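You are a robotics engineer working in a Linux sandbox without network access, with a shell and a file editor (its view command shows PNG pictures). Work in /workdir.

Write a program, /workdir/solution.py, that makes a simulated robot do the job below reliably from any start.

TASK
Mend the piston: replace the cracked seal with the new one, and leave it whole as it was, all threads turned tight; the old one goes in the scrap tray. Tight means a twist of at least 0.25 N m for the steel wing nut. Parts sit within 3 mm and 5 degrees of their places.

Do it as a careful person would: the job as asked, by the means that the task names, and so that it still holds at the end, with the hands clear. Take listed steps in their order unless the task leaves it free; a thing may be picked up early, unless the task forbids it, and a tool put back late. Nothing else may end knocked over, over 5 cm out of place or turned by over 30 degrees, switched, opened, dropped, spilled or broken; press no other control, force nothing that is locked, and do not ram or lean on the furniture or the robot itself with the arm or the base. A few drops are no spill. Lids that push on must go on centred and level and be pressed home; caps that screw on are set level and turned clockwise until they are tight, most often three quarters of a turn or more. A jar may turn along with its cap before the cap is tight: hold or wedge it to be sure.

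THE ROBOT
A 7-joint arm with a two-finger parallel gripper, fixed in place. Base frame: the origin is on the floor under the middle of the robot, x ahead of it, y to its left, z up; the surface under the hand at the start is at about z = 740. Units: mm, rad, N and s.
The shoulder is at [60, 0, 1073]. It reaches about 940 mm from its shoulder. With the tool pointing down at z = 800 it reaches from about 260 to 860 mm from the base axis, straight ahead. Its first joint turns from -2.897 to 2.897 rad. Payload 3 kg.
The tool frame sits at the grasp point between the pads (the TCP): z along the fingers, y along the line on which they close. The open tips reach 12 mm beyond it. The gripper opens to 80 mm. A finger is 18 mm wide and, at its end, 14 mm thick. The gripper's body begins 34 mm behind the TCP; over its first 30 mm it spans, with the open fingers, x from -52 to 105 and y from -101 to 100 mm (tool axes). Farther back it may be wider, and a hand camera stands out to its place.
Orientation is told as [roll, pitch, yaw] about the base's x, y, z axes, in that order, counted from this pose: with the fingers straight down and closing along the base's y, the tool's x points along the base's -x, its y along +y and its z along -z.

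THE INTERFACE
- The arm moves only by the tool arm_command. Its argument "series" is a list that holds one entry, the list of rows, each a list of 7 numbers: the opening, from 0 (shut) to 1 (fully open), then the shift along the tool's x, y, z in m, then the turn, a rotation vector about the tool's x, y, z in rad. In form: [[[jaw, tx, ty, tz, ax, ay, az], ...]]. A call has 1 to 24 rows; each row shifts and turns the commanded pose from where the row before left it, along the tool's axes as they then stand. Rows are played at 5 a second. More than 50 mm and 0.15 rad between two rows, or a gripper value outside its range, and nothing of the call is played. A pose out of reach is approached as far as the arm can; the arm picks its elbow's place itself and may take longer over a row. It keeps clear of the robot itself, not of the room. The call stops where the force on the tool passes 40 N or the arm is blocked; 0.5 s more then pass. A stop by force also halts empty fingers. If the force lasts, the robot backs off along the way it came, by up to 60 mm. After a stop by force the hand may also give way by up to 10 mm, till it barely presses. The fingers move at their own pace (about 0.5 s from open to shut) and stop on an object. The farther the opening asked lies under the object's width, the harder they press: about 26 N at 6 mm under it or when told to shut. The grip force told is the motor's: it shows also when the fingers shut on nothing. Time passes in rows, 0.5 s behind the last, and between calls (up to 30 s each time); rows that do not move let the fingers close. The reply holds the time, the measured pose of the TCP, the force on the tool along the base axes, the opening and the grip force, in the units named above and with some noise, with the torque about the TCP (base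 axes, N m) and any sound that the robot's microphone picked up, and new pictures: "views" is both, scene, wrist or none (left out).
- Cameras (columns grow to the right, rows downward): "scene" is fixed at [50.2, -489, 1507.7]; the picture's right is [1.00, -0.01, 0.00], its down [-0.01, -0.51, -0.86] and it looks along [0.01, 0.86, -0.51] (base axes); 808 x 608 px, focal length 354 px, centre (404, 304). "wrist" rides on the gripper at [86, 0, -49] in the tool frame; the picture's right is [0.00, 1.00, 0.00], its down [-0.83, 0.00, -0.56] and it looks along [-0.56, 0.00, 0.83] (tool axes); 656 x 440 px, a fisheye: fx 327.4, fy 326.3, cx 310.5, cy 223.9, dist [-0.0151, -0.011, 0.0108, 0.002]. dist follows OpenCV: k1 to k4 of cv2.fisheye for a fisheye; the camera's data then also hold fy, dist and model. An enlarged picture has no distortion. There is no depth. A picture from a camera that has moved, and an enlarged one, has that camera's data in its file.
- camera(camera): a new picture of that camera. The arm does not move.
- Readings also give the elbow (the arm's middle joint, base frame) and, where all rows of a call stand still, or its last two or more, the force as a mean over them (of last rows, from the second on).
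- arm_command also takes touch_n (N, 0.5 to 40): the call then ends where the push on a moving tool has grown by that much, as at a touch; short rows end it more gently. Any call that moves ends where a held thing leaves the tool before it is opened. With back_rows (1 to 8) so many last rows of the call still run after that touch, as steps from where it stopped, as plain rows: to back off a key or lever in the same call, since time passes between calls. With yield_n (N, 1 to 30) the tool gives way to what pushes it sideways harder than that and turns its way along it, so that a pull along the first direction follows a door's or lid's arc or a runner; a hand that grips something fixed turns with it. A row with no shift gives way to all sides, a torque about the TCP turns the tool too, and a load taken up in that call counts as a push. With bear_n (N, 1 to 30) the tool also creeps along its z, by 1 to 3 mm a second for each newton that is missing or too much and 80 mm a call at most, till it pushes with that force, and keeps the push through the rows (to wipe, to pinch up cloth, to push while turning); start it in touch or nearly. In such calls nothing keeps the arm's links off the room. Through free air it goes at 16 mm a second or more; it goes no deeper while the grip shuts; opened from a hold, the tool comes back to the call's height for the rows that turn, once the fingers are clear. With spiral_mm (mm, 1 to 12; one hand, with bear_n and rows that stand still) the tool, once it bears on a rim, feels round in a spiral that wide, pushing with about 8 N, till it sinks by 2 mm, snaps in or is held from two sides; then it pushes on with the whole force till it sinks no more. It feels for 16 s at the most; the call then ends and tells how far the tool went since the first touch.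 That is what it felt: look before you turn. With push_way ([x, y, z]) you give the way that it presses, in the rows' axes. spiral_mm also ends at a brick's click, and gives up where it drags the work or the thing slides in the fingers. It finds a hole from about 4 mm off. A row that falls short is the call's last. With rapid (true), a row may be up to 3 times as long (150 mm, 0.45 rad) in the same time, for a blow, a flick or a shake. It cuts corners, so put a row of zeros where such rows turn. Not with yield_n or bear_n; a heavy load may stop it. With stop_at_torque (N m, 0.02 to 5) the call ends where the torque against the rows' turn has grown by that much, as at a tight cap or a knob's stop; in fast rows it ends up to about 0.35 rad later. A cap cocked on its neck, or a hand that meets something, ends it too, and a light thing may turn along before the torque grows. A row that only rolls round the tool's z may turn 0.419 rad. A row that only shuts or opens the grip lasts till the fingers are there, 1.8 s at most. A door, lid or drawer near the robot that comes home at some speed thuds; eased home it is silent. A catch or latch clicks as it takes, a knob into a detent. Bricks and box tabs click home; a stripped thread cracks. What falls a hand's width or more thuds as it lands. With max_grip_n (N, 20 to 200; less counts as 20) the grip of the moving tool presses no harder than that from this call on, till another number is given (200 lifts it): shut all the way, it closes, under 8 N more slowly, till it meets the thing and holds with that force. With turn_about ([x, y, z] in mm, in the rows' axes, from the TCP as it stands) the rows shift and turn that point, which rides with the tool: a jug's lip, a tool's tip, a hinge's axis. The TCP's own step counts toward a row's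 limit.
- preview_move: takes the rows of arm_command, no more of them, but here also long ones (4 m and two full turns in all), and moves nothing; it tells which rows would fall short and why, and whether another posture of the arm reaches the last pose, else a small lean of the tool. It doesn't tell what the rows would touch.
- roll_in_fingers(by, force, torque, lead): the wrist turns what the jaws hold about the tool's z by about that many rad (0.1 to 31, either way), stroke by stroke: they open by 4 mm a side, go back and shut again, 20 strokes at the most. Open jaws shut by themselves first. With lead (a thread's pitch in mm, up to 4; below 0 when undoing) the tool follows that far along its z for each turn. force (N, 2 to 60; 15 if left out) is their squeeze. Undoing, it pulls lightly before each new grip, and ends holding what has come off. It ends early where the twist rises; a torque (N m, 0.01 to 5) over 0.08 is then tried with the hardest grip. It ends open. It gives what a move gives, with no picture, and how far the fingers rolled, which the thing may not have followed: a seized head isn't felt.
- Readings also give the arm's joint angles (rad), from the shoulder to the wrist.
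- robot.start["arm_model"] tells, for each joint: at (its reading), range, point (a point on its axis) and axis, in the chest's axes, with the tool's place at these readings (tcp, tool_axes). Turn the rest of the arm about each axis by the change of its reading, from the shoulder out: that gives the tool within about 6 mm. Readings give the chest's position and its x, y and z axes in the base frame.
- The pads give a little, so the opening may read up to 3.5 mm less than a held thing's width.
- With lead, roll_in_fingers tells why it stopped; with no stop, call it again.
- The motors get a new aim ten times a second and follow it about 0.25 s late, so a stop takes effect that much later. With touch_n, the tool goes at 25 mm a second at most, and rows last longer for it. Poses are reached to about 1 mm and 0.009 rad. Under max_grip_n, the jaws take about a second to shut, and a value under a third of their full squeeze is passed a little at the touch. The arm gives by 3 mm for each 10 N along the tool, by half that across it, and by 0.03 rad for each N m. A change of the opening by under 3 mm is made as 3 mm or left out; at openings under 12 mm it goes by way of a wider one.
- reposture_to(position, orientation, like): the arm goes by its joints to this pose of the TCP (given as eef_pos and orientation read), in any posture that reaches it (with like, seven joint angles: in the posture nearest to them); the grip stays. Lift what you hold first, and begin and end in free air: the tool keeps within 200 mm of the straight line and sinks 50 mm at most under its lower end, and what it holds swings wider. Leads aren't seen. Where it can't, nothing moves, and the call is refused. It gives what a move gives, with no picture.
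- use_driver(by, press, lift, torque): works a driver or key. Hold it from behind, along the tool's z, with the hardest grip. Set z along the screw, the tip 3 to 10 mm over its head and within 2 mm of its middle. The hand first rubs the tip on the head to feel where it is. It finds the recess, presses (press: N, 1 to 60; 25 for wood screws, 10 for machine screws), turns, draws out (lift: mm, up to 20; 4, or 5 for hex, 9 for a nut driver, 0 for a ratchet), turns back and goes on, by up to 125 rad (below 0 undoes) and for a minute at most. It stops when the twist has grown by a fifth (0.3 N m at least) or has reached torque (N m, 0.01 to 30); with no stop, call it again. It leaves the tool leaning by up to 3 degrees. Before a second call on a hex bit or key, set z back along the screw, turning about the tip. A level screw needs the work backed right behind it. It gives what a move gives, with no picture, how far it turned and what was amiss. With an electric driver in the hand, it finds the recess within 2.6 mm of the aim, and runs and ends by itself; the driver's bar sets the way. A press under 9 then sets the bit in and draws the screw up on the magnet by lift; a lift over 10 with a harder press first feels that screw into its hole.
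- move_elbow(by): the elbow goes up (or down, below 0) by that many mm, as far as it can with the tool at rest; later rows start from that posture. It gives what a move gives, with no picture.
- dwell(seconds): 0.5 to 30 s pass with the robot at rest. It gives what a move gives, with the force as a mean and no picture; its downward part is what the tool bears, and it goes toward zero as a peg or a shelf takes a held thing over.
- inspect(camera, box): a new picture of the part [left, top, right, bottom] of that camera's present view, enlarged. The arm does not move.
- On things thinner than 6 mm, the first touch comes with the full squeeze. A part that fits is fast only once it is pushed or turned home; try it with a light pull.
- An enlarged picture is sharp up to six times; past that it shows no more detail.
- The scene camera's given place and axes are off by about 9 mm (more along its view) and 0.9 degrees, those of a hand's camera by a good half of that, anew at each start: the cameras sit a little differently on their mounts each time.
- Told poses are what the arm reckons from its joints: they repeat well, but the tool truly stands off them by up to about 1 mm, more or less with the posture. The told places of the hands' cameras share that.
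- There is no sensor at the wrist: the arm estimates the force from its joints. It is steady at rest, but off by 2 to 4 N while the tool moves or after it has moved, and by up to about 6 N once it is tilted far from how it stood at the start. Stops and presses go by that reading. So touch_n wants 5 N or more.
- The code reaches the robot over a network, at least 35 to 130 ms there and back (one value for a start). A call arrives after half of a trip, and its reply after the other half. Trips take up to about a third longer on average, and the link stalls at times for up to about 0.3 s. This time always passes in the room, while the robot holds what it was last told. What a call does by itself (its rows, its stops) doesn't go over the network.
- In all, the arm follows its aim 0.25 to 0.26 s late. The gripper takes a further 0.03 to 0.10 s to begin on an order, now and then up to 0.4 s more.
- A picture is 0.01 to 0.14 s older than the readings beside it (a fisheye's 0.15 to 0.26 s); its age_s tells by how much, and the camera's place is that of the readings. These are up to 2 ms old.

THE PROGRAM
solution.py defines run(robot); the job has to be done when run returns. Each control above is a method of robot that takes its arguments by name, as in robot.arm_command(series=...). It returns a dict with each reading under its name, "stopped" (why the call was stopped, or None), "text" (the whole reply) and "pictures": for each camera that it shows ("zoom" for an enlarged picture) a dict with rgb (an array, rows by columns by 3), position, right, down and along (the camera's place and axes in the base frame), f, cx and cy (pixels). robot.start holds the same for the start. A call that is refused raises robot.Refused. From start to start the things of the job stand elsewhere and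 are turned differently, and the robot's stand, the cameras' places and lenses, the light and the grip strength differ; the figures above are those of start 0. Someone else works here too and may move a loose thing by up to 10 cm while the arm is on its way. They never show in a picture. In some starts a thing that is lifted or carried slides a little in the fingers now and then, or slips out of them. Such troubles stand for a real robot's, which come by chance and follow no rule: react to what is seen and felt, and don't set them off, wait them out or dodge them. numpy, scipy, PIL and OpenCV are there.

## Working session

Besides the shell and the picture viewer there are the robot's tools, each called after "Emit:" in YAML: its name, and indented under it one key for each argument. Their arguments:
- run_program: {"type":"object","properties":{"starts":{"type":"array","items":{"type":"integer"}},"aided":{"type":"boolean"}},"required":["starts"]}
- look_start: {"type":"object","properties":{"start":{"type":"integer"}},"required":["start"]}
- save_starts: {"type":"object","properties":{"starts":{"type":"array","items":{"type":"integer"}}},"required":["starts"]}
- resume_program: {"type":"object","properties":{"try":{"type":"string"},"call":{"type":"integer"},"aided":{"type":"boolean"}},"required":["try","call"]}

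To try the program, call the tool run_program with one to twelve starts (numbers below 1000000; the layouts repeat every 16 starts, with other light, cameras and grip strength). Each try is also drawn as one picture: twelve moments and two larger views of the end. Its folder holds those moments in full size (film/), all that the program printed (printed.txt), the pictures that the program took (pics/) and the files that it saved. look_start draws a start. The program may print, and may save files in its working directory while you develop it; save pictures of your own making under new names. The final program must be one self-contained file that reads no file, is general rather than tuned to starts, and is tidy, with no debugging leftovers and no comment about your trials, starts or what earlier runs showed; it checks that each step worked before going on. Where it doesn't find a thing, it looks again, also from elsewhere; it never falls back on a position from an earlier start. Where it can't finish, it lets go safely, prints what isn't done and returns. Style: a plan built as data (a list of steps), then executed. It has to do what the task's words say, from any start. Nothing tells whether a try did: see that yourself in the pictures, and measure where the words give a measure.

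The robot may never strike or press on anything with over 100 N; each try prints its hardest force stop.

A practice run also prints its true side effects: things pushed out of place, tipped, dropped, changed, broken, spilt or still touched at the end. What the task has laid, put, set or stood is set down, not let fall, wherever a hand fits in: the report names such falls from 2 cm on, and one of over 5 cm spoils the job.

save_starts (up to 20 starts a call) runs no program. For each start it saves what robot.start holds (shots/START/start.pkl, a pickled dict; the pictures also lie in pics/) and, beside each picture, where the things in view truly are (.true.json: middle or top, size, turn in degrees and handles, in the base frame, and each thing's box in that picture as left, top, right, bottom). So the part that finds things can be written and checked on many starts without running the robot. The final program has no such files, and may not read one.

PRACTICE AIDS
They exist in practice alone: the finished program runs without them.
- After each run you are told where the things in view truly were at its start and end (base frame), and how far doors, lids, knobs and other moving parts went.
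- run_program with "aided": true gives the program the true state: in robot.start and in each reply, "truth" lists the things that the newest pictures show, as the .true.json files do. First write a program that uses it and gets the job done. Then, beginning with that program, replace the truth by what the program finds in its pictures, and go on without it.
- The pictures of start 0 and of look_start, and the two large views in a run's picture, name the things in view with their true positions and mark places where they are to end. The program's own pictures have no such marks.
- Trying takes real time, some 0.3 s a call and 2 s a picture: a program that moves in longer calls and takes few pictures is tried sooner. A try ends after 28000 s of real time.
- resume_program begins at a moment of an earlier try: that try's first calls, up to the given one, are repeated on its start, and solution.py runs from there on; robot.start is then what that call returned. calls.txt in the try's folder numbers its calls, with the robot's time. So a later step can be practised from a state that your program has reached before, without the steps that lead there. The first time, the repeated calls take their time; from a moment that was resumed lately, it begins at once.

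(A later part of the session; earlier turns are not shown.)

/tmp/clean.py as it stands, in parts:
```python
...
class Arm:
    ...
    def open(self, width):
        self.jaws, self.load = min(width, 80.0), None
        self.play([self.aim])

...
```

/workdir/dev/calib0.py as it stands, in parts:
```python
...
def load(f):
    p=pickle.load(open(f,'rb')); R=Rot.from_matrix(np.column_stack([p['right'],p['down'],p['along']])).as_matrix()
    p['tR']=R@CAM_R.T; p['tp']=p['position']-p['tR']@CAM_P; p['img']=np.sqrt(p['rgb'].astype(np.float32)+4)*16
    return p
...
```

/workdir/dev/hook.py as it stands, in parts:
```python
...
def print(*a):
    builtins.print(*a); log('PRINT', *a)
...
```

```bash
cd /workdir; cat src/e_bench.py src/f_scene.py
```

```text
# -------------------------------------------------------------- the bench

def tone(rgb, size):
    return np.log(cv2.medianBlur(np.ascontiguousarray(rgb), size).astype(np.float32) + 12)


def disc(radius):
    return cv2.getStructuringElement(cv2.MORPH_ELLIPSE, (2 * int(radius) + 1,) * 2)


def largest(mask):
    count, labels, stats, _ = cv2.connectedComponentsWithStats(mask.astype(np.uint8), connectivity=4)
    return labels == (1 + stats[1:, cv2.CC_STAT_AREA].argmax() if count > 1 else -1)


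def coloured(tint, colour):
    """Which of these tones, taken against the bench's grey, have the colour."""
    red, yellow = tint[..., 0] - tint[..., 1], tint[..., 1] - tint[..., 2]
    orange = (red > 0.12) & (yellow > 0.22)
    return {"green": red < -0.09, "red": (red > 0.65) & (yellow < 0.25), "orange": orange,
            "dull": ~orange & (red < 0.65)}[colour]


class Bench:
    """The bench top in plan, put together from wide pictures."""

    CELL = 4.0

    def __init__(self):
        self.height = 740.0
        self.cells = np.stack(np.meshgrid(np.arange(-100, 1200, self.CELL), np.arange(-1000, 1000, self.CELL),
                                          indexing="ij"), -1)
        self.bare = np.zeros(self.cells.shape[:2], bool)    # when last seen
        self.top = self.bare.astype(np.uint8)               # seen bare at any time, with the small things on it

    def places(self, cells):
        return np.concatenate([cells, np.full(cells.shape[:-1] + (1,), self.height)], -1)

    def take_in(self, view, camera, screens):
        """Enter what a wide picture shows, save where a screen (shape, pose) hides the bench."""
        self.eye = camera[:3, 3]
        points = self.places(self.cells)
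        rays = carry(inv(camera), points)
        pixels = view.pixels(rays).astype(np.float32)
        self.seen = (view.shows(pixels) & (unit(rays)[..., 2] > 0.55)
                     & (apart(points, self.eye) < 2.0 * (self.eye[2] - self.height)))
        for shape, pose in screens:
            self.seen[self.seen] = ~shape.hides(carry(inv(pose), self.eye), carry(inv(pose), points[self.seen]), 4)
        rgb = view.picture["rgb"]
        without_joints = tone(cv2.morphologyEx(rgb, cv2.MORPH_CLOSE, disc(2)), 5)
        warmth = cv2.blur(without_joints[..., 0] - without_joints[..., 2], (3, 3))
        smooth = ((cv2.morphologyEx(without_joints, cv2.MORPH_GRADIENT, disc(1)).max(-1) < 0.075)
                  & (cv2.morphologyEx(warmth, cv2.MORPH_GRADIENT, disc(3)) < 0.085))
        plain = largest(cv2.morphologyEx(smooth.astype(np.uint8), cv2.MORPH_OPEN, disc(2)))
        self.grey = np.median(without_joints[plain], 0)
        self.tint = cv2.remap(tone(rgb, 3) - self.grey, pixels, None, cv2.INTER_LINEAR)
        plain = cv2.remap(plain.astype(np.uint8), pixels, None, cv2.INTER_NEAREST)
        specks = cv2.morphologyEx(plain, cv2.MORPH_CLOSE, disc(2)) > 0
        self.bare[self.seen] = (specks & (np.ptp(self.tint, axis=-1) < 0.45))[self.seen]
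        self.top = cv2.morphologyEx(self.top | self.bare, cv2.MORPH_CLOSE, disc(90 / self.CELL))

    def spots(self, colour, area):
        """Places where the last picture shows a patch of this colour and area on the bench."""
        mask = coloured(self.tint, colour).astype(np.uint8)
        if colour == "dull":
            mask = cv2.erode(mask, disc(5))
        mask = cv2.morphologyEx(mask & self.seen & ~self.bare, cv2.MORPH_CLOSE, disc(1))
        _, labels, stats, _ = cv2.connectedComponentsWithStats(mask)
        sizes = stats[:, cv2.CC_STAT_AREA] * self.CELL ** 2
        found = []
        for label in np.flatnonzero((sizes > area[0]) & (sizes < area[1])):
            patch = (labels == label).astype(np.uint8)
            around = (cv2.dilate(patch, disc(7)) > cv2.dilate(patch, disc(3))) & self.seen
            if around.any() and self.bare[around].mean() > 0.3 and self.top[patch > 0].mean() > 0.5:
                place = self.places(self.cells[patch > 0].mean(0))
                found.append(place + (self.eye - place) * [1, 1, 0] * 15 / (self.eye[2] - self.height))
        return found

    def room(self):
        """For each cell, how far the bare bench reaches to all sides."""
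        return cv2.distanceTransform(self.bare.astype(np.uint8), cv2.DIST_L2, 5) * self.CELL

    def fence(self):
        """Points on a wall round the open bench top: whatever stands beyond it may be tall."""
        line = np.vstack(cv2.findContours(self.top, cv2.RETR_LIST, cv2.CHAIN_APPROX_NONE)[0])[::3, 0]
        foot = self.places(self.cells[line[:, 1], line[:, 0]])
        return np.vstack([foot + height * UP for height in range(10, 300, 40)])


# ------------------------------------------------- finding things and room

class Scene:
    """What stands where, how to look at it and where the hand fits in."""

    def __init__(self, arm):
        self.arm, self.eye, self.bench = arm, Eye(arm), Bench()
        self.piston = None
        self.stack = [OLD_SEAL, FOLLOWER, NUT]      # the parts on the rod
        self.poses = {}                             # where things were last seen
        self.in_hand = None                         # the load's pose in the tool frame

    # Getting about

    def rise(self):
        missing = self.bench.height + 180 - self.arm.aim[2, 3]
        if missing > 1:
            self.arm.move(raised(self.arm.aim, missing), pace=25)

    def fly(self, goal):
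        """Go to the pose: up, across and down, unless it is next to the present one."""
        if apart(self.arm.aim[:3, 3], goal[:3, 3]) > 8 or norm(turn_of(inv(self.arm.aim) @ goal)) > 0.15:
            self.rise()
            above = raised(goal, max(self.bench.height + 180 - goal[2, 3], 0))
            self.arm.move(above, pace=30 if self.arm.load else 45)
        if norm(self.arm.aim - goal) > 0.01:
            self.arm.move(goal, pace=25)

    def obstacles(self, near, apart_from):
        """Points on all that stands near a place, and plumb below them."""
        bodies = [(thing.shape, pose) for thing, pose in self.poses.items()
                  if thing not in (apart_from, self.arm.load, *self.stack)]
        bodies += [(piston_with(*self.stack), self.piston), (CLAMP, self.piston)]
        points = np.vstack([carry(pose, shape.creases[0][::3]) for shape, pose in bodies])
        points = np.vstack([points - depth * UP for depth in range(0, 130, 16)] + [self.bench.fence()])
        return points[(points[:, 2] > self.bench.height) & (apart(points, near) < 260)]

    def roomiest(self, tools, opening, apart_from=None):
        """The best of these tool poses to come down to, and the hand's clearance there."""
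        tools = [tool for tool in tools if in_reach(tool) and in_reach(raised(tool, 100))]
        if not tools:
            return None, 0.0
        body = hand(opening, [CAMERA_BLOCK])
        points = self.obstacles(tools[0][:3, 3], apart_from)
        rooms = [body.distance(carry(inv(tool), points)).min(initial=30) for tool in tools]

        def merit(k):
            yaw, lean = yaw_and_lean(tools[k])
            return 6 * np.sqrt(rooms[k]) - 25 * norm(lean) - 2 * abs(yaw - bearing(tools[k][:3, 3]))

        best = max(range(len(tools)), key=merit)
        return tools[best], rooms[best]

    def free_spot(self):
        """A place on the bare bench, in easy reach and well clear of everything."""
        cells, room = self.bench.cells, self.bench.room()
        for thing, pose in self.poses.items():
            if thing not in (self.arm.load, *self.stack):
                room = np.minimum(room, apart(cells, pose[:3, 3]) - thing.shape.ball[1])
        gap, radius = apart(cells, self.piston[:3, 3]), apart(cells, SHOULDER)
        merit = (np.minimum(room, 130) - 0.1 * gap - 0.6 * np.maximum(240 - gap, 0)
                 - np.maximum(abs(radius - 550) - 110, 0))
        best = np.unravel_index(merit.argmax(), merit.shape)
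        if room[best] < 45:
            raise Trouble("there is no free place on the bench")
        return self.bench.places(cells[best])

    # Looking

    def vantage(self, place, back, height, yaw=0.0, lean=0.0):
        """A tool pose that far back from a place and over the bench, with the yaw from the arm's bearing."""
        angle = bearing(place)
        radius = max(apart(place, SHOULDER) - back, 350)
        return tool_pose([*(SHOULDER + radius * heading(angle))[:2], self.bench.height + height],
                         angle + yaw, -lean * heading(angle + np.pi / 2))

    def lookouts(self):
        """Poses from which the whole bench is seen."""
        middle = bearing((self.arm.tool if self.piston is None else self.piston)[:3, 3])
        return [self.vantage(SHOULDER + radius * heading(np.clip(middle + side, -1.4, 1.4)), 0, 350, lean=lean)
                for side, radius, lean in ((0.4, 430, 0.3), (-0.4, 430, 0.3), (-0.2, 600, 0.1),
                                           (0.2, 600, 0.1), (0.9, 400, 0.2), (-0.9, 400, 0.2))]

    def look_round(self, lookout=None):
        if lookout is not None:
            self.fly(lookout)
        view = self.eye.wide()
        screens = [(hand(self.arm.opening, [LOAD_BLOCK] if self.arm.load else []), view.tool)]
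        if self.piston is not None:
            screens.append((piston_bounds(*self.stack), self.piston))
        self.bench.take_in(view, self.eye.camera(view), screens)

    def screens(self, apart_from):
        """What may hide a thing in a close-up."""
        screens = [(part.shape, self.poses[part]) for part in self.stack if part is not apart_from]
        if apart_from is not ROD:
            screens.append((piston_with(), self.piston))
        if self.arm.load:
            screens.append((self.arm.load.shape, self.arm.tool @ self.in_hand))
        return screens

    def find_piston(self):
        """Try each green patch on the bench for the clamp with the piston on it."""
        for lookout in [None, *self.lookouts()]:
            self.look_round(lookout)
            for spot in sorted(self.bench.spots("green", CLAMP_AREA), key=lambda spot: apart(spot, SHOULDER)):
                self.fly(self.vantage(spot, 190, 290))
                self.eye.align_on_fingers()
                self.look_round()
                spot = min(self.bench.spots("green", CLAMP_AREA), key=lambda seen: apart(seen, spot), default=spot)
                guesses = NUT.standing(spot + PLATE_OVER_BENCH * UP)
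                pose, share, _ = self.eye.measure(piston_with(*self.stack), guesses, (30, 15, 3), SHIFT_AND_YAW)
                if share > 0.4:
                    return self.gauge_piston(pose)
        raise Trouble("the piston is nowhere to be seen")

    def gauge_piston(self, pose):
        """Measure the piston from several sides, which also tells the camera's true place."""
        shape, poses, views = piston_with(*self.stack), [], []
        for back, height, yaw in ((20, 200, 0), (0, 190, -1.5), (0, 190, 1.5)):
            self.bench.height = pose[2, 3] - PLATE_OVER_BENCH
            self.arm.move(self.vantage(pose[:3, 3], back, height, yaw))
            guesses = [pose] if poses else NUT.standing(pose[:3, 3])
            pose, share, view = self.eye.measure(shape, guesses, (9, 9, 1.5), SHIFT_AND_YAW)
            if share < 0.5:
                raise Trouble("the piston is not clear in the picture")
            poses.append(pose)
            views.append(view)
        pose = frame(np.mean([seen[:3, 3] for seen in poses], 0), pose[:3, :3])
        self.piston = self.eye.align_on(shape, pose, views)
        self.bench.height = self.piston[2, 3] - PLATE_OVER_BENCH
        self.poses.update({part: self.seat(part) for part in self.stack})

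    def seat(self, part):
        return raised(self.piston, part.seat)

    def check_rod(self):
        """Measure the rod's place anew from the arm's present posture."""
        pose, share, _ = self.eye.measure(ROD, [self.piston], (2, 0, 0.8), (1, 1, 0, 0, 0, 0), self.screens(ROD))
        if share < 0.4:
            raise Trouble("the rod's end is not clear in the picture")
        self.piston = pose

    def see_on_rod(self, part, guesses, span):
        """Whether the camera shows the part on the rod, within span of the guesses' height."""
        guesses = [frame([*self.piston[:2, 3], guess[2, 3]], guess[:3, :3]) for guess in guesses]
        sideways, spread = (0, (0.3, 0.3, 2, 0, 0, 0.2)) if part is NUT else (1.5, (1, 1, 2, 0.02, 0.02, 0))
        pose, share, view = self.eye.measure(part.shape, guesses, (sideways, span, 1.5), spread, self.screens(part))
        seen = share > 0.5 and self.has_colour(part, pose, view)
        if seen:
            self.poses[part] = pose
        return seen

    def over_seat(self, part):
        return self.poses[part][2, 3] - self.seat(part)[2, 3]

    def has_colour(self, thing, pose, view):
        """Tells the two seals apart."""
        if thing.shape is not CUP:
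            return True
        wall = carry(inv(self.eye.camera(view)) @ pose, CUP.creases[0] * [0.85, 0.85, 0.5] + 5 * UP)
        pixels = view.pixels(wall)
        column, row = pixels[view.shows(pixels)].astype(int).T
        orange = coloured(tone(view.picture["rgb"], 5)[row, column] - self.bench.grey, "orange").mean()
        return (orange > 0.4) == (thing.colour == "orange")

    def recognise(self, thing, guesses, span):
        """The thing's pose, if a close-up shows it within span of the guesses."""
        search = span, 0, max(1.2, span / 12)
        pose, share, view = self.eye.measure(thing.shape, guesses, search, SHIFT_AND_YAW, self.screens(thing))
        if share > 0.55 and self.has_colour(thing, pose, view):
            self.poses[thing] = pose
            return pose
        return None

    def resting(self, thing, place):
        """The poses that a thing may have about a place, on the bench or in the tray."""
        by_tray = thing is not TRAY and TRAY in self.poses and apart(place, self.poses[TRAY][:3, 3]) < 90
        return [pose for level in ((0, TRAY_FLOOR) if by_tray else (0,))
                for pose in thing.standing(self.bench.places(place[:2]) + level * UP)]

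    def leads(self, thing):
        """Places to look for a thing: where it was, then patches of its colour, seen from more and more sides."""
        last = self.poses.get(thing, self.piston)[:3, 3]
        if thing in self.poses:
            yield last
        others = [pose[:3, 3] for other, pose in self.poses.items() if other not in (thing, TRAY)]
        for lookout in [None, *self.lookouts()]:
            self.look_round(lookout)
            spots = [spot for spot in self.bench.spots(thing.colour, thing.area) if apart(spot, SHOULDER) < 900]
            yield from sorted(spots, key=lambda spot: (any(apart(spot, other) < 30 for other in others),
                                                       apart(spot, last)))[:3]
            if thing is not TRAY and TRAY in self.poses and apart(last, self.poses[TRAY][:3, 3]) < 150:
                yield self.poses[TRAY][:3, 3]

    def locate(self, thing):
        """Find a loose thing and measure its pose."""
        tried = []
        for place in self.leads(thing):
            vantages = [self.vantage(place, back, 180) for back in range(0, 240, 30)]
            vantage, _ = self.roomiest(vantages, 80, thing)
            if vantage is not None and not any(apart(place, other) < 12 for other in tried):
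                tried.append(place)
                self.fly(vantage)
                pose = self.recognise(thing, self.resting(thing, place), 32)
                if pose is not None:
                    return pose
        raise Trouble(f"the {thing.name} is nowhere to be seen")

    def check_grip(self):
        """Measure how the load sits in the fingers; it may have slid and turned between the pads."""
        part = self.arm.load
        middle, radius = part.shape.ball
        view = self.eye.close_up(carry(self.arm.tool @ self.in_hand, middle), 1.1 * radius + 5)
        guesses = [frame(axes=turn([0, pitch, 0])) @ self.in_hand @ frame(axes=turn(yaw * UP))
                   for pitch, yaw in grid((0.6, 0.075), (0.45 if part is NUT else 0, 0.075))]
        pose, share = match(part.shape, view, self.eye.mount, guesses, (9, 0, 12), 1.5, (1, 1, 1, 0.02, 0.1, 0.15),
                            [(hand(self.arm.opening), np.eye(4))])
        if share < 0.55:
            raise Trouble(f"the {part.name} is not clear in the fingers")
        self.in_hand = pose
```

```bash
cd /workdir; cat src/g_job.py src/h_plan.py; cat dev/build.sh dev/hook.py dev/lg.sh dev/ed.py dev/h.py dev/mm.py
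```

```text
# ----------------------------------------------------------------- the job

LEANS = (0, -0.12, -0.24, -0.36, -0.48, 0.15, 0.3)  # about the line on which the fingers close
SWING_OPENING = 66.0                                # lets the fingers pass the nut's wings
BRISK, GENTLE = 0.4, 0.131                          # turn per row
TIGHT = 0.5                                         # N m


def yaws_at(place, along=()):
    """The hand's yaws to choose from: along these lines, or else any."""
    if len(along):
        return (np.array(along) + np.pi * np.arange(-2, 3)[:, None]).ravel()
    return bearing(place) + np.arange(-7, 14) * np.pi / 12


class Job(Scene):
    """The steps of the repair.  Each can be begun again after trouble."""

    def grasp(self, part, pose, grip, width):
        """Come down round a part and shut the fingers on it."""
        self.arm.line_up(raised(grip, 32), within=1.0)
        if self.arm.feel_to(grip, push=8):
            raise Trouble(f"the fingers met something on their way to the {part.name}")
        self.arm.shut()
        if not max(width - 5, 0.6) < self.arm.opening < width + 3:
            raise Trouble(f"the fingers did not get hold of the {part.name}")
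        self.arm.load, self.in_hand = part, inv(self.arm.tool) @ pose

    def choose_grip(self, part, pose):
        """The tool pose, the opening to come with and the width to expect."""
        for hold, spare in product((part.hold, *part.other_holds), (22, 10)):
            place = pose[:3, 3] + hold.height * UP
            grips = [tool_pose(place + hold.offset * heading(yaw + np.pi / 2), yaw, lean * heading(yaw + np.pi / 2))
                     for yaw, lean in product(yaws_at(place, yaw_of(pose) + np.array(hold.yaws)), LEANS)]
            grip, room = self.roomiest(grips, hold.width + spare, apart_from=part)
            if room > 7:
                return grip, hold.width + spare, hold.width
        raise Trouble(f"the hand does not fit in at the {part.name}")

    def pick_up(self, part):
        """Take a loose part from the bench."""
        pose = self.locate(part)
        grip, opening, width = self.choose_grip(part, pose)
        self.arm.open(opening)
        self.fly(raised(grip, 42))
        seen = self.recognise(part, [pose], 5)
        if seen is None:
            raise Trouble(f"the {part.name} is no longer where it was")
        self.grasp(part, seen, shifted(grip, seen[:3, 3] - pose[:3, 3]), width)
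        self.rise()

    def take_off(self, part):
        """Take the topmost part off the rod."""
        if part is NUT:
            self.unscrew()
        else:
            self.arm.open(part.hold.width + 22)
            self.fly(self.vantage(self.piston[:3, 3], 0, 170))
            if not self.see_on_rod(part, [self.poses[part]], 3):
                raise Trouble(f"the {part.name} is not seen on the rod")
            pose = self.poses[part]
            self.grasp(part, pose, tool_pose(pose[:3, 3] + part.hold.height * UP, bearing(pose[:3, 3])), part.hold.width)
        self.stack.remove(part)
        foot = (self.arm.aim @ self.in_hand)[2, 3]
        if self.arm.feel_to(raised(self.arm.aim, self.piston[2, 3] + ROD_TOP + 6 - foot), push=15):
            self.stack.append(part)
            self.arm.open(part.hold.width + 22)
            raise Trouble(f"the {part.name} does not come off the rod")
        self.rise()

    def hold(self, part):
        if self.arm.load is not part:
            (self.take_off if part in self.stack else self.pick_up)(part)
        self.check_grip()

    def placing(self, place, yaw):
        """The tool pose, with this yaw, that has the load upright with its foot at a place."""
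        tool = frame(place) @ inv(self.in_hand)
        return spun(tool, place, yaw - yaw_and_lean(tool)[0])

    def foot_height(self):
        return (self.arm.tool @ self.in_hand)[2, 3]

    def bring_over(self, place):
        goal, room = self.roomiest([self.placing(place, yaw) for yaw in yaws_at(place)], self.arm.opening + 10)
        if room < 2:
            raise Trouble(f"the hand does not fit in where the {self.arm.load.name} is to go")
        self.fly(raised(goal, 40))
        self.check_grip()

    def set_down(self, place):
        """Lower the load onto the place below it, and let go."""
        part = self.arm.load
        goal = self.placing(place, yaw_and_lean(self.arm.aim)[0])
        self.arm.feel_to(raised(goal, -6))
        if abs(self.foot_height() - place[2]) > 3:
            raise Trouble(f"the {part.name} did not come down where it should")
        self.poses[part] = self.arm.tool @ self.in_hand
        self.arm.open(self.arm.opening + 10)
        self.arm.move(raised(self.arm.aim, 45), pace=12)
        if self.recognise(part, part.standing(place), 6) is None:
            raise Trouble(f"the {part.name} does not stand where it was put")

    def set_aside(self, part):
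        self.hold(part)
        spot = self.free_spot()
        for _ in range(3):
            self.fly(self.vantage(spot, 0, 200))
            self.look_round()
            if self.bench.room().flat[apart(self.bench.cells, spot).argmin()] > 60:
                break
            spot = self.free_spot()
        self.bring_over(spot)
        self.set_down(spot)

    def scrap(self, part):
        self.hold(part)
        tray = self.locate(TRAY)
        self.bring_over(tray[:3, 3] + TRAY_FLOOR * UP)
        if self.recognise(TRAY, [tray], 5) is None:
            raise Trouble("the tray is no longer where it was")
        self.set_down(self.poses[TRAY][:3, 3] + TRAY_FLOOR * UP)

    def held_square(self):
        twisted = self.arm.load is NUT and abs(self.in_hand[1, 0]) > 0.6
        return abs(self.in_hand[1, 3]) < 5 and norm(self.in_hand[:2, 2]) < 0.14 and not twisted

    def put_on(self, part):
        """Bring a part over the rod, slide it down and let go; the nut goes as far as its thread."""
        self.hold(part)
        if not self.held_square():
            self.set_aside(part)
            self.hold(part)
        top = self.piston[:3, 3] + ROD_TOP * UP
        yaws = yaws_at(top, [yaw_of(self.piston) + WING_LEAD] if part is NUT else ())
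        goal, _ = self.roomiest([self.placing(top + 40 * UP, yaw) for yaw in yaws], self.arm.opening)
        if goal is None:
            raise Trouble("the rod is out of reach")
        yaw = yaw_and_lean(goal)[0]
        self.fly(goal)
        self.check_rod()
        for _ in range(4):
            self.arm.line_up(self.placing(self.piston[:3, 3] + (ROD_TOP + 6) * UP, yaw), within=0.3)
            self.check_grip()
            if apart((self.arm.tool @ self.in_hand)[:3, 3], self.piston[:3, 3]) < 0.45:
                break
        rest = self.seat(part)[:3, 3] + (THREAD_LENGTH if part is NUT else 0) * UP
        self.arm.feel_to(self.placing(rest - 4 * UP, yaw), pace=3)
        if self.foot_height() > rest[2] + 2.5:
            raise Trouble(f"the {part.name} did not go down the rod")
        self.poses[part] = self.arm.tool @ self.in_hand
        self.stack.append(part)
        self.arm.open(SWING_OPENING if part is NUT else part.hold.width + 22)

    def seated(self, part):
        """Whether a look shows the part on the rod, as far down as it slides."""
        if part not in self.stack:
            return False
        if part is NUT:
            return self.over_nut() < THREAD_LENGTH + 2
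        self.fly(self.vantage(self.piston[:3, 3], 0, 160))
        if not self.see_on_rod(part, [self.poses[part]], 4):
            raise Trouble(f"the {part.name} is not seen on the rod")
        return abs(self.over_seat(part)) < 2

    def fit(self, part):
        if not self.seated(part):
            self.put_on(part)
            if not self.seated(part):
                raise Trouble(f"the {part.name} is not on its seat")

    # The wing nut

    def over_nut(self):
        """Open the fingers and measure the wings' heading; returns how far the nut stands over its seat."""
        if self.arm.jaws != SWING_OPENING:
            self.arm.open(SWING_OPENING)
        if apart(self.arm.aim[:3, 3], self.piston[:3, 3]) > 5:
            self.fly(self.vantage(self.piston[:3, 3], 0, 180))
        if not (self.see_on_rod(NUT, [self.poses[NUT]], 1.5)
                or self.see_on_rod(NUT, NUT.standing(self.seat(NUT)[:3, 3] + 5 * UP), 9)):
            raise Trouble("the wing nut is not seen on the rod")
        return self.over_seat(NUT)

    def stroke(self, sense, twist, **guards):
        """Grip the nut's hub and turn by half a turn at most: sense 1 undoes it, -1 does it up."""
        nut = self.poses[NUT]
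        place = np.r_[self.piston[:2, 3], nut[2, 3] + NUT.hold.height]
        first = bearing(place) + MID_YAW - sense * (YAW_SWING - 0.05)
        used = sense * (yaw_of(nut) - first) % np.pi
        grip = tool_pose(place, first + sense * used)
        if norm(self.arm.aim[:3, 3] - place) < 5 and norm(yaw_and_lean(self.arm.aim)[1]) < 0.05:
            level = tool_pose(place, yaw_and_lean(self.arm.aim)[0])
            self.arm.play([level, *way(level, grip, 40, BRISK)])
            self.arm.shut()
        else:
            self.fly(raised(grip, 42))
            self.grasp(NUT, nut, grip, NUT.hold.width)
        self.arm.load = None
        angle = sense * min(np.pi, 2 * (YAW_SWING - 0.05) - used)
        goal = raised(spun(grip, place, angle), THREAD_PITCH * angle / (2 * np.pi))
        stopped = self.arm.move(goal, twist=twist, **guards)
        self.in_hand = inv(grip) @ nut
        self.poses[NUT] = self.arm.aim @ self.in_hand
        return stopped

    def unscrew(self):
        """Undo the nut till a light pull lifts it; it is then in the fingers."""
        for _ in range(24):
            height = self.over_nut()
            self.stroke(1, BRISK if height > 0.5 else GENTLE)
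            if height > THREAD_LENGTH - 1.8:
                start = self.arm.aim
                if not self.arm.feel_to(raised(start, 5), pace=1.5, push=8):
                    self.arm.load = NUT
                    self.arm.check_load()
                    return
                self.arm.move(start)
        raise Trouble("the wing nut does not come loose")

    def tighten(self):
        """Run the nut down to its seat, then turn on in small steps till the twist is there."""
        for _ in range(24):
            height = self.over_nut()
            idle = self.arm.twist() if height < 2 else 0
            if self.stroke(-1, BRISK if height > 2 else GENTLE, stop_at_torque=0.4) and height < 2:
                for _ in range(12):
                    goal = spun(self.arm.aim, self.piston[:3, 3], -0.04)
                    if not in_reach(goal):
                        break
                    self.arm.move(goal)
                    if self.arm.twist() - idle > TIGHT:
                        self.arm.open(SWING_OPENING)
                        return
        raise Trouble("the wing nut does not get tight")

    # Before and after

    def survey(self):
        for lookout in self.lookouts()[:2]:
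            self.look_round(lookout)

    def inspect_tray(self):
        """See that the cracked seal is still in the tray, or put it there."""
        seal = self.locate(OLD_SEAL)
        if (abs((inv(self.locate(TRAY)) @ seal)[:2, 3]) > 45).any():
            self.scrap(OLD_SEAL)

    def inspect_piston(self):
        self.fly(self.vantage(self.piston[:3, 3], 0, 180))
        if abs(self.over_nut()) > 1.5:
            raise Trouble("the wing nut is not down on the follower")

    def stand_clear(self):
        self.fly(self.vantage(self.piston[:3, 3], 250, 330))

    def recover(self, trouble):
        """Free the hand and lift it clear, ready for another go; a lost part may have slid down the rod."""
        place = self.arm.tool[:3, 3]
        if isinstance(trouble, Slip):
            self.poses[trouble.part] = frame(self.bench.places(place[:2]))
        if self.arm.load is None and self.arm.jaws == 0:
            self.arm.open(self.arm.opening + 25)
        self.rise()
        if isinstance(trouble, Slip) and apart(place, self.piston[:3, 3]) < 60:
            part = trouble.part
            self.arm.open(80)
            self.fly(self.vantage(self.piston[:3, 3], 0, 190))
            if self.see_on_rod(part, part.standing(self.piston[:3, 3] + 24 * UP), 26):
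                self.stack.append(part)

    def let_go(self):
        if self.arm.load:
            self.set_aside(self.arm.load)
        self.rise()


@dataclass(frozen=True)
class Step:
    what: str
    action: callable
    things: tuple = ()


PLAN = [
    Step("find the piston", Job.find_piston),
    Step("look over the bench", Job.survey),
    Step("find the new seal", Job.locate, (NEW_SEAL,)),
    Step("find the scrap tray", Job.locate, (TRAY,)),
    Step("undo the wing nut and set it aside", Job.set_aside, (NUT,)),
    Step("take off the follower and set it aside", Job.set_aside, (FOLLOWER,)),
    Step("put the cracked seal in the scrap tray", Job.scrap, (OLD_SEAL,)),
    Step("put the new seal on the rod", Job.fit, (NEW_SEAL,)),
    Step("put the follower back", Job.fit, (FOLLOWER,)),
    Step("put the wing nut back", Job.fit, (NUT,)),
    Step("turn the wing nut tight", Job.tighten),
    Step("check the piston", Job.inspect_piston),
    Step("check the scrap tray", Job.inspect_tray),
    Step("stand clear", Job.stand_clear),
]


def attempt(job, action, things=(), goes=6):
    """Do a step, beginning it again after trouble; returns the last trouble if it never went through."""
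    trouble = None
    for _ in range(goes):
        try:
            if trouble:
                job.recover(trouble)
            action(job, *things)
            return None
        except (Trouble, job.arm.robot.Refused) as error:
            trouble = error
            print(f"Trouble: {trouble}.")
    return trouble


def run(robot):
    job = Job(Arm(robot))
    for number, step in enumerate(PLAN):
        trouble = attempt(job, step.action, step.things)
        if trouble:
            attempt(job, Job.recover, (trouble,), goes=2)
            attempt(job, Job.let_go, goes=3)
            print("Not done:", "; ".join(left.what for left in PLAN[number:]) + ".")
            return
    print("The piston has its new seal, and the cracked one is in the scrap tray.")
#!/bin/bash
cd /workdir; cat src/*.py > /tmp/clean.py
if [ "$1" = final ]; then cp /tmp/clean.py solution.py; else cat /tmp/clean.py dev/hook.py $1 > solution.py; fi
python3 -c "exec(open('/workdir/solution.py').read().replace(\"open('log.txt', 'a')\",'None'))" && wc -l /tmp/clean.py


# ======== dev hook
import pickle, time, builtins, traceback
np.set_printoptions(suppress=True, linewidth=220, precision=2)
_L = open('log.txt', 'a'); _S = dict(n=0, job=None, truth={})
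def log(*a):
    j = _S['job']; builtins.print('%6.1f' % (j.arm.reading['t'] if j else 0), *a, file=_L, flush=True)
def print(*a):
    builtins.print(*a); log('PRINT', *a)
def _ps(p):
    return 'None' if p is None else f"{p[:3,3]} yaw {np.degrees(yaw_of(p)):.1f} tilt {np.degrees(tilt_of(p)):.1f}"
def _overlay(view, camera, shape, pose, screens=()):
    ic = inv(camera); pts, t = visible_edges(shape, ic @ pose, view, [(b, ic @ p) for b, p in screens])
    im = view.picture['rgb'][..., ::-1].copy()
    if len(pts):
        px, n = view.project(carry(ic @ pose, pts), t @ (ic @ pose)[:3, :3].T); sc = view.focal[0] / (ic @ pose)[2, 3]
        off, r = view.nearest_edges(px, n, max(.4 * sc, 1.5))
        for q, o, rr in zip(px, off, r): cv2.circle(im, tuple((q * 16).astype(int)), 22, (0, 255, 0) if rr > .2 and abs(o) < max(.3 * sc, 1) else (255, 0, 255), -1, cv2.LINE_AA, 4)
    return im
def _shname(shape):
    for n, s in (('cup', CUP), ('nut', NUT.shape), ('follower', FOLLOWER.shape), ('tray', TRAY.shape), ('rod', ROD)):
        if s is shape: return n
    return 'piston'
_match = match
def match(shape, view, camera, guesses, shifts, step, spread, screens=()):
    t = time.process_time(); pose, share = _match(shape, view, camera, guesses, shifts, step, spread, screens); t = time.process_time() - t
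    _S['n'] += 1; n = '%03d_%s' % (_S['n'], _shname(shape))
    log('  match', n, _ps(pose), 'share %.2f' % share, 'moved', pose[:3, 3] - guesses[0][:3, 3], 'cpu %.1f' % t)
    im = _overlay(view, camera, shape, pose, screens); cv2.putText(im, n + ' %.2f' % share, (5, 25), 0, .8, (255, 255, 0), 2)
    cv2.imwrite('m' + n + '.jpg', im)
    j = _S['job']
    pickle.dump(dict(picture={k: v for k, v in view.picture.items() if k != 'rgb'}, png=cv2.imencode('.png', view.picture['rgb'])[1], tool=view.tool, camera=camera, guesses=guesses, pose=pose, opening=j.arm.opening, piston=j.piston, stack=[p.name for p in j.stack], truth=_S['truth']), open('m' + n + '.pkl', 'wb'))
    return pose, share
_take = Bench.take_in
def take_in(self, view, camera, screens):
    _take(self, view, camera, screens); _S['n'] += 1
    im = np.clip(np.exp(self.tint) * 128, 0, 255).astype(np.uint8)[..., ::-1].copy(); im[~self.seen] //= 6
    im[self.bare] = im[self.bare] * .6 + np.array([100, 0, 0])
    cv2.drawContours(im, cv2.findContours(self.top, cv2.RETR_LIST, cv2.CHAIN_APPROX_NONE)[0], -1, (0, 255, 255), 1)
    im = np.vstack([im[::-1, ::-1], np.zeros((440 - im.shape[0], im.shape[1], 3), np.uint8)])
    cv2.imwrite('w%03d.jpg' % _S['n'], np.hstack([view.picture['rgb'][..., ::-1], im])); log('  wide', _S['n'], view.tool[:3, 3])
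    pickle.dump(dict(picture={k: v for k, v in view.picture.items() if k != 'rgb'}, png=cv2.imencode('.png', view.picture['rgb'])[1], tool=view.tool, camera=camera, opening=_S['job'].arm.opening), open('w%03d.pkl' % _S['n'], 'wb'))
Bench.take_in = take_in
def _wrap(cls, name, show=None):
    f = getattr(cls, name)
    def g(self, *a, **k):
        if show is None: log(name, *[getattr(x, 'name', '') for x in a])
        r = f(self, *a, **k)
        if show: log('  ' + name, show(self, a, r))
        return r
    setattr(cls, name, g)
for _n in ('pick_up', 'take_off', 'set_down', 'grasp', 'unscrew', 'put_on', 'seated', 'recover', 'bring_over'): _wrap(Job, _n)
_mt = lambda e: np.r_[e.mount[:3, 3], 1000 * turn_of(e.mount @ inv(e._m0))]
_wrap(Eye, 'align_on_fingers', lambda s, a, r: _mt(s)); _wrap(Eye, 'align_on', lambda s, a, r: f'{_mt(s)} {_ps(r)}')
_wrap(Scene, 'roomiest', lambda s, a, r: 'none' if r[0] is None else f'{r[0][:3,3]} {np.hstack(yaw_and_lean(r[0]))} room {r[1]:.1f}')
_wrap(Scene, 'free_spot', lambda s, a, r: r); _wrap(Bench, 'spots', lambda s, a, r: f'{a[0]} {[p[:2].round().tolist() for p in r]}')
_wrap(Scene, 'check_grip', lambda s, a, r: f'{s.in_hand[:3,3]} axis {s.in_hand[:3,2]*1000}'); _wrap(Scene, 'has_colour', lambda s, a, r: r) if 0 else 0
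_wrap(Arm, 'twist', lambda s, a, r: '%.2f' % r)
_adjust = adjust
def adjust(sightings, *a):
    x, found = _adjust(sightings, *a)
    if len(sightings) > 1:
        log('  adjust', x, found)
        pickle.dump([dict(picture=v.picture, tool=v.tool) for _, v, _ in sightings], open('cal%d.pkl' % len(sightings), 'wb'))
    return x, found
class _Robot:
    def __init__(s, r): s._r = r; s.start = r.start; s.Refused = r.Refused; s.calls = 0
    def __getattr__(s, n):
        f = getattr(s._r, n)
        def g(**k):
            r = f(**k); s.calls += 1
            t = r.get('truth')
            if t:
                t = t['things'] if isinstance(t, dict) else t
                for x in t:
                    if 'centre' in x:
                        v = (x['centre'], x['yaw'], x['tilt'])
                        if _S['truth'].get(x['name']) != v: log('      TRUE', x['name'], *v)
                        _S['truth'][x['name']] = v
            if n == 'arm_command':
                extra = [l for l in r['text'].split('\n') if l.split(':')[0] not in ('t', 'eef_pos', 'orientation', 'wrist_force', 'ft_torque', 'opening', 'grasp_force', 'joint angles', 'elbow', 'chest position', 'chest axes', 'mean force', "joints allow a turn about the tool's z of")]
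                log('      #%d' % s.calls, len(k['series'][0]), {a: b for a, b in k.items() if a != 'series'} or '', r['eef_pos'], r['orientation'], 'F', r['wrist_force'], 'Tz', r['ft_torque'][2], 'o', r['opening'], [e[:110] for e in extra] or '')
            return r
        return g
_init = Scene.__init__
def _i(self, arm):
    _init(self, arm); _S['job'] = self; self.eye._m0 = self.eye.mount
Scene.__init__ = _i
_attempt = attempt
def attempt(job, action, things=(), goes=6):
    log('=== STEP', action.__name__, *[getattr(t, 'name', '') for t in things]); return _attempt(job, action, things, goes)
_run = run
def run(robot):
    try: _run(_Robot(robot))
    except Exception: log(traceback.format_exc()); raise
    log('END')
#!/bin/bash
# usage: lg.sh run  -> log without plain moves
grep -v "^ *[0-9.]* *#[0-9]* [0-9]*  \[.*o [0-9.]* *$" /workdir/runs/$1/log.txt | cut -c1-${2:-200}
def sub(p,*pairs):
    s=open(p).read()
    for a,b in pairs:
        assert s.count(a)==1,(p,a,s.count(a))
        s=s.replace(a,b)
    open(p,'w').write(s)
def between(p,a,b,new):
    s=open(p).read(); i=s.index(a); j=s.index(b,i) if b else len(s)
    open(p,'w').write(s[:i]+new+s[j:])
import sys, pickle, time, glob, json
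sys.path.insert(0,'/workdir/dev')
src=''.join(open(f).read() for f in sorted(glob.glob('/workdir/src/*.py')))
exec(compile(src,'/tmp/all.py','exec')); open('/tmp/all.py','w').write(src)
np.set_printoptions(suppress=True,linewidth=200,precision=2)
TILT=np.arctan2(0.562,0.827)
NOM=frame([86,0,-49.3],np.array([[0,-np.cos(TILT),-np.sin(TILT)],[1,0,0],[0,-np.sin(TILT),np.cos(TILT)]]))
def ld(f):
    p=pickle.load(open(f,'rb')); R=Rotation.from_matrix(np.column_stack([p['right'],p['down'],p['along']])).as_matrix()
    return View(p,frame(p['eef'],R@NOM[:3,:3].T))
def overlay(view,camera,shape,pose,screens=(),size=None):
    ic=np.linalg.inv(camera); pts,t=visible_edges(shape,ic@pose,view,[(b,ic@p) for b,p in screens])
    im=view.picture['rgb'][...,::-1].copy()
    if len(pts):
        px,n=view.project(carry(ic@pose,pts),t@(ic@pose)[:3,:3].T); sc=view.focal[0]/(ic@pose)[2,3]
        off,r=view.nearest_edges(px,n,max(.4*sc,1.5))
        for q,o,rr in zip(px,off,r): cv2.circle(im,tuple((q*16).astype(int)),24,(0,255,0) if rr>.2 and abs(o)<max(.3*sc,1) else (255,0,255),-1,cv2.LINE_AA,4)
    return im if size is None else cv2.resize(im,(size,size),interpolation=cv2.INTER_AREA)
def montage(ims,cols,f='/tmp/v.png'):
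    ims=list(ims)+[np.zeros_like(ims[0])]*(-len(ims)%cols)
    cv2.imwrite(f,np.vstack([np.hstack(ims[i:i+cols]) for i in range(0,len(ims),cols)]))
def lm(run,n):
    d=pickle.load(open(glob.glob(f'/workdir/runs/{run}/[mw]{n:03d}*.pkl')[0],'rb'))
    d['view']=View(dict(d['picture'],rgb=cv2.imdecode(d['png'],1)),d['tool']); return d
import sys,glob,cv2,numpy as np
run=sys.argv[1]; ims=[]
for n in sys.argv[2:]:
    f=glob.glob(f'/workdir/runs/{run}/[mw]{int(n):03d}*.jpg')[0]; im=cv2.imread(f)
    ims.append(cv2.resize(im,(600,600),interpolation=cv2.INTER_AREA) if '/m' in f else im)
cols=3 if ims[0].shape[0]==600 else 1
ims+=[np.zeros_like(ims[0])]*(-len(ims)%cols)
cv2.imwrite('/tmp/v.png',np.vstack([np.hstack(ims[i:i+cols]) for i in range(0,len(ims),cols)]))
```

```bash
cd /workdir; ls runs | tail -20; awk '/=== STEP tighten/{f=1} f' runs/013_start12/log.txt | cut -c1-230 | tail -120
```

```text
004_start2
005_start2
006_start2
007_start2
008_start2
009_start2
010_start1
010_start11
010_start14
010_start9
011_start11
011_start2
012_start11
012_start2
013_start0
013_start1
013_start12
013_start13
013_start15
013_start6
 530.8       #399 1  [658.1, 304.1, 865.3] [-0.005, 0.0, 2.539] F [1.0, -0.8, -2.2] Tz 0.06 o 21.0 
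 536.8   twist 0.09
 536.8       TRUE steel wing nut [658.0, 304.0, 865.0] -38.0 0
 536.8       #405 1  [658.1, 304.1, 865.3] [-0.005, 0.0, 2.497] F [0.8, 2.2, -2.2] Tz 0.14 o 21.0 
 542.8   twist 0.15
 542.8       TRUE steel wing nut [658.0, 304.0, 865.0] -40.0 0
 542.8       #411 1  [658.1, 304.1, 865.2] [-0.005, 0.0, 2.463] F [-0.7, -0.4, -1.1] Tz 0.22 o 21.0 
 548.9   twist 0.18
 548.9       TRUE steel wing nut [658.0, 304.0, 865.0] -42.0 0
 548.9       #417 1  [658.1, 304.1, 865.2] [-0.006, 0.0, 2.422] F [-0.3, -0.1, -1.5] Tz 0.13 o 21.0 
 555.0   twist 0.11
 555.0       TRUE steel wing nut [658.0, 304.0, 865.0] -44.0 0
 555.0       #423 1  [658.1, 304.1, 865.2] [-0.005, 0.0, 2.384] F [0.7, 1.0, -1.0] Tz 0.19 o 21.0 
 561.0   twist 0.20
 561.0       TRUE steel wing nut [658.0, 304.0, 865.0] -47.0 0
 561.0       #429 1  [658.1, 304.1, 865.2] [-0.003, 0.0, 2.337] F [0.4, -1.3, -0.3] Tz 0.04 o 21.0 
 567.0   twist 0.05
 567.0       TRUE steel wing nut [658.0, 304.0, 865.0] -49.0 0
 567.0       #435 1  [658.1, 304.0, 865.2] [-0.007, 0.0, 2.3] F [0.6, 0.0, -0.5] Tz 0.09 o 21.0 
 573.0   twist 0.05
 573.0       TRUE steel wing nut [658.0, 304.0, 865.0] -51.0 0
 573.0       #441 1  [658.0, 304.1, 865.2] [-0.007, 0.002, 2.264] F [0.0, -0.8, -0.8] Tz 0.08 o 21.0 
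 579.1   twist 0.03
 579.1       TRUE steel wing nut [658.0, 304.0, 865.0] -53.0 0
 579.1       #447 1  [658.0, 304.0, 865.2] [-0.007, -0.004, 2.217] F [1.5, 0.4, -0.8] Tz 0.1 o 21.0 
 585.1   twist 0.07
 585.1       TRUE steel wing nut [658.0, 304.0, 865.0] -55.0 0
 585.1       #453 1  [658.0, 304.1, 865.2] [-0.007, -0.002, 2.183] F [-1.4, -1.8, 0.5] Tz 0.08 o 21.0 
 591.1   twist 0.09
 591.1       #459 1  [658.3, 304.2, 865.6] [-0.007, -0.002, 2.184] F [0.5, -1.1, -0.1] Tz 0.02 o 65.4 
 598.6   match 078_nut [658.14 304.37 851.11] yaw 148.7 tilt 0.3 share 0.42 moved [ 0.07  0.06 -0.18] cpu 0.4
 598.6   match 079_nut [658.06 304.46 850.96] yaw 125.2 tilt 0.0 share 0.92 moved [-0.01  0.15 -4.21] cpu 0.4
 598.6   twist 0.03
 598.6       #468 2  [658.0, 304.3, 864.4] [-0.007, -0.002, 2.184] F [-1.0, -1.2, 0.6] Tz 0.1 o 65.4 
 605.9       #469 2  [657.9, 304.1, 864.4] [-0.004, 0.004, 2.19] F [-2.4, -1.6, -0.7] Tz 0.21 o 21.1 
 607.2       TRUE steel wing nut [658.0, 304.0, 864.0] 148.0 0
 607.2       #470 24 {'stop_at_torque': 0.4} [658.2, 303.7, 863.8] [0.004, -0.005, -0.951] F [-0.6, -2.5, -1.8] Tz 0.12 o 19.8 
 612.6       #471 1  [658.4, 304.0, 864.9] [0.007, -0.005, -0.951] F [-0.5, 1.3, -2.0] Tz 0.2 o 66.1 
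 614.8   match 080_nut [657.87 303.64 849.84] yaw -54.4 tilt 0.0 share 0.51 moved [-0.2  -0.67 -0.37] cpu 0.4
 614.8   twist 0.19
 614.8       #479 9  [657.7, 304.4, 864.3] [-0.005, 0.005, 2.206] F [1.3, 1.0, -1.6] Tz 0.08 o 66.1 
 622.9       #480 2  [657.7, 304.2, 864.3] [-0.005, 0.003, 2.197] F [-0.8, 0.9, -2.2] Tz 0.11 o 19.7 
 624.2       TRUE steel wing nut [658.0, 304.0, 864.0] 136.0 0
 624.2       #481 24 {'stop_at_torque': 0.4} [657.8, 304.1, 864.5] [-0.003, 0.002, 1.95] F [0.7, 0.7, -1.4] Tz 0.05 o 19.7 ['stopped in row 3: the torque grew by the amount asked; the commanded pose is now the measured one']
 625.5       #482 1  [657.8, 303.9, 864.5] [-0.002, 0.003, 1.93] F [-1.2, -1.2, -0.6] Tz 0.6 o 19.8 
 626.2       TRUE steel wing nut [658.0, 304.0, 864.0] 135.0 0
 626.2   twist 0.32
 626.2       #488 1  [657.7, 304.2, 864.5] [-0.002, 0.003, 1.894] F [0.4, -0.9, 0.2] Tz 0.52 o 19.8 
 632.2       TRUE steel wing nut [658.0, 304.0, 864.0] 134.0 0
 632.2   twist 0.34
 632.2       #494 1  [657.7, 304.4, 864.5] [0.0, 0.004, 1.85] F [0.7, -0.4, -1.4] Tz 0.68 o 20.0 
 638.3   twist 0.44
 638.3       #500 1  [657.7, 304.4, 864.4] [0.0, 0.002, 1.808] F [-2.8, -0.4, -0.6] Tz 0.64 o 20.3 
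 644.3   twist 0.47
 644.3       #506 1  [657.7, 304.4, 864.4] [0.0, 0.002, 1.766] F [0.7, 0.6, -2.6] Tz 0.39 o 20.5 
 650.3       TRUE steel wing nut [658.0, 304.0, 864.0] 133.0 0
 650.3   twist 0.26
 650.3       #512 1  [657.7, 304.5, 864.4] [0.0, 0.002, 1.728] F [0.6, -1.4, -1.4] Tz 0.36 o 20.6 
 656.3   twist 0.19
 656.3       #518 1  [657.7, 304.5, 864.4] [0.0, 0.001, 1.688] F [0.1, 0.7, -1.7] Tz 0.26 o 20.8 
 662.4   twist 0.14
 662.4       #524 1  [657.7, 304.5, 864.4] [0.0, 0.002, 1.646] F [-1.5, -1.2, -0.9] Tz 0.23 o 21.0 
 668.4   twist 0.01
 668.4       #530 1  [657.7, 304.4, 864.4] [0.0, 0.002, 1.608] F [-1.5, 0.0, -1.5] Tz 0.47 o 21.0 
 674.4   twist 0.26
 674.4       #536 1  [657.7, 304.2, 864.4] [-0.002, 0.002, 1.574] F [0.0, -0.9, -0.9] Tz 0.78 o 21.1 
 680.4       TRUE steel wing nut [658.0, 304.0, 864.0] 132.0 0
 680.4   twist 0.54
 680.4       TRUE steel wing nut [658.0, 304.0, 864.0] 131.0 0
 680.4       #542 1  [657.7, 304.2, 864.4] [-0.002, 0.002, 1.538] F [2.2, -0.8, -1.5] Tz 0.6 o 21.1 
 686.4       TRUE steel wing nut [658.0, 304.0, 864.0] 130.0 0
 686.4   twist 0.48
 686.4       TRUE steel wing nut [658.0, 304.0, 864.0] 129.0 0
 686.4       #548 1  [657.7, 304.1, 864.4] [-0.001, 0.0, 1.505] F [0.5, -0.3, -2.1] Tz 0.57 o 21.1 
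 692.5       TRUE steel wing nut [658.0, 304.0, 864.0] 128.0 0
 692.5   twist 0.61
 692.5       #554 1  [657.9, 303.9, 864.5] [-0.002, 0.002, 1.473] F [-1.0, -0.4, -0.6] Tz -0.07 o 66.6 
 699.7   match 081_nut [657.97 304.32 850.17] yaw -66.2 tilt 0.2 share 0.47 moved [-0.1   0.01 -0.33] cpu 0.4
 699.7   match 082_nut [657.93 304.41 850.12] yaw 129.0 tilt 0.0 share 0.80 moved [-0.14  0.1  -5.05] cpu 0.5
 699.7   twist -0.06
 699.7       #563 3  [658.0, 304.7, 864.1] [-0.002, 0.005, 2.264] F [-0.6, 1.4, -2.4] Tz 0.15 o 66.6 
 707.2       #564 2  [657.7, 304.2, 864.2] [-0.002, 0.005, 2.258] F [-2.1, -1.0, -2.4] Tz 0.2 o 21.1 
 708.6       #565 24 {'stop_at_torque': 0.4} [657.7, 304.2, 864.5] [0.0, 0.002, 1.796] F [0.9, -0.2, -0.4] Tz 0.28 o 19.8 ['stopped in row 5: the torque grew by the amount asked; the commanded pose is now the measured one']
 710.2       #566 1  [657.7, 304.4, 864.5] [-0.002, 0.002, 1.768] F [-1.0, -0.2, -0.1] Tz 0.61 o 19.8 
 711.0   twist 0.40
 711.0       #572 1  [657.7, 304.2, 864.4] [0.0, 0.002, 1.726] F [1.6, -0.3, -0.2] Tz 0.53 o 20.2 
 717.0   twist 0.33
 717.0       #578 1  [657.7, 304.3, 864.4] [0.0, 0.002, 1.686] F [-0.6, -1.0, -1.7] Tz 0.38 o 20.3 
 723.0   twist 0.26
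 723.0       #584 1  [657.7, 304.3, 864.4] [0.0, 0.002, 1.646] F [-0.7, -1.2, 0.1] Tz 0.51 o 20.6 
 729.1       TRUE steel wing nut [658.0, 304.0, 864.0] 127.0 0
 729.1   twist 0.29
 729.1       #590 1  [657.7, 304.5, 864.4] [0.0, 0.002, 1.604] F [-1.6, -0.9, -1.3] Tz 0.55 o 20.6 
 735.1   twist 0.40
 735.1       #596 1  [657.8, 304.5, 864.4] [0.0, 0.002, 1.562] F [-2.9, -0.9, 0.2] Tz 0.41 o 21.0 
 741.1   twist 0.22
 741.1       #602 1  [657.8, 304.5, 864.4] [0.0, 0.002, 1.518] F [-1.6, -0.7, -2.4] Tz 0.43 o 21.0 
 747.1   twist 0.25
 747.1       #608 1  [657.7, 304.2, 864.4] [0.001, 0.002, 1.487] F [-1.9, -1.4, -0.5] Tz 0.63 o 21.1 
 753.2   twist 0.34
 753.2       #614 1  [657.7, 304.1, 864.4] [0.0, 0.002, 1.461] F [0.7, -1.0, -1.8] Tz 0.79 o 21.1 
 759.2       TRUE steel wing nut [658.0, 304.0, 864.0] 126.0 0
 759.2   twist 0.67
 759.2       #620 1  [657.8, 304.1, 864.7] [0.0, 0.0, 1.435] F [-0.3, -0.6, -2.4] Tz -0.14 o 66.1 
 765.4 === STEP inspect_piston
 765.4       #621 3  [657.5, 304.4, 919.9] [0.0, 0.0, 1.435] F [-0.9, -0.9, -3.9] Tz -0.03 o 66.1 
 766.5       #622 7  [657.5, 305.0, 920.0] [0.003, -0.002, 0.464] F [-0.1, 1.8, -0.6] Tz 0.01 o 66.1 
 769.5   match 083_nut [658.17 304.18 849.96] yaw 110.0 tilt 0.1 share 0.50 moved [ 0.1  -0.13 -0.54] cpu 0.5
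 769.5   match 084_nut [658.19 304.24 849.95] yaw 125.9 tilt 0.0 share 0.81 moved [ 0.12 -0.08 -5.22] cpu 0.6
 769.5 === STEP inspect_tray
 769.5   roomiest [633.78 185.33 920.17] [ 0.31  0.   -0.    0.  ] room 30.0
 769.5       #626 3  [633.2, 184.7, 920.2] [-0.002, -0.002, 0.31] F [-0.1, -0.1, -2.2] Tz 0.06 o 66.1 
 773.2   match 085_cup [633.96 185.65 744.7 ] yaw -12.6 tilt 0.0 share 0.92 moved [0.18 0.32 4.53] cpu 0.9
 773.2   roomiest [634.53 185.16 920.17] [ 0.31  0.   -0.    0.  ] room 30.0
 773.2       #629 1  [633.7, 185.3, 919.8] [0.0, -0.004, 0.31] F [-0.3, -0.1, -1.7] Tz 0.14 o 66.1 
 776.0   match 086_tray [634.5  185.04 740.52] yaw 74.7 tilt 0.0 share 0.78 moved [-0.03 -0.11  0.35] cpu 0.6
 776.0 === STEP stand_clear
 776.0       #632 6  [434.5, 191.7, 1068.6] [0.0, -0.005, 0.469] F [0.9, 0.8, -1.2] Tz 0.01 o 66.1 
 778.5 PRINT The piston has its new seal, and the cracked one is in the scrap tray.
 778.5 END
```

```bash
cd /workdir; ls shots | head -30; ls shots/13; python3 - <<'E'
import json,glob
import numpy as np
for s in range(16):
    fs=glob.glob(f'/workdir/shots/{s}/**/*.true.json',recursive=True)
    th={}
    for f in fs:
        d=json.load(open(f))
        t=d['things'] if isinstance(d,dict) else d
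        for x in t:
            th[x['name']]=x
    if s==0: print(th.keys())
    def c(n):
        for k,v in th.items():
            if n in k: return np.array(v.get('centre',v.get('top',[0,0,0]))[:2])
    p=c('wing'); 
    print(s,{k[:12]:(np.array(v.get('centre',v.get('top',[0,0,0]))[:2]).round().astype(int).tolist()) for k,v in th.items() if any(w in k for w in ('new','wing','tray','barrel','leaf','card'))})
E
```

```text
0
1
10
11
12
13
14
15
2
3
4
5
6
7
8
9
pics
start.pkl
dict_keys(['backing plate', 'new seal', 'brass follower', 'steel wing nut', 'cracked seal', 'scrap tray'])
0 {'new seal': [717, 374], 'steel wing n': [622, 481], 'scrap tray': [453, 665]}
1 {'new seal': [522, 312], 'steel wing n': [622, 410], 'scrap tray': [452, 594]}
2 {'new seal': [650, 134], 'steel wing n': [693, 269], 'scrap tray': [523, 453]}
3 {'new seal': [567, 188], 'steel wing n': [693, 339], 'scrap tray': [523, 523]}
4 {'new seal': [759, 230], 'steel wing n': [658, 445], 'scrap tray': [488, 629]}
5 {'new seal': [548, 178], 'steel wing n': [587, 375], 'scrap tray': [417, 559]}
6 {'new seal': [846, 131], 'steel wing n': [693, 269], 'scrap tray': [523, 453]}
7 {'new seal': [623, 171], 'steel wing n': [658, 375], 'scrap tray': [488, 559]}
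8 {'new seal': [635, 181], 'steel wing n': [728, 375], 'scrap tray': [559, 559]}
9 {'new seal': [765, 201], 'steel wing n': [693, 410], 'scrap tray': [523, 594]}
10 {'new seal': [597, 223], 'steel wing n': [658, 304], 'scrap tray': [488, 488]}
11 {'new seal': [491, -164], 'steel wing n': [680, -100], 'scrap tray': [690, 150]}
12 {'new seal': [811, 248], 'steel wing n': [658, 304], 'scrap tray': [634, 185]}
13 {'new seal': [849, -250], 'steel wing n': [780, -200], 'scrap tray': [790, 50]}
14 {'new seal': [708, 152], 'steel wing n': [658, 445], 'scrap tray': [488, 629]}
15 {'new seal': [836, 238], 'steel wing n': [693, 339], 'scrap tray': [523, 523]}
```

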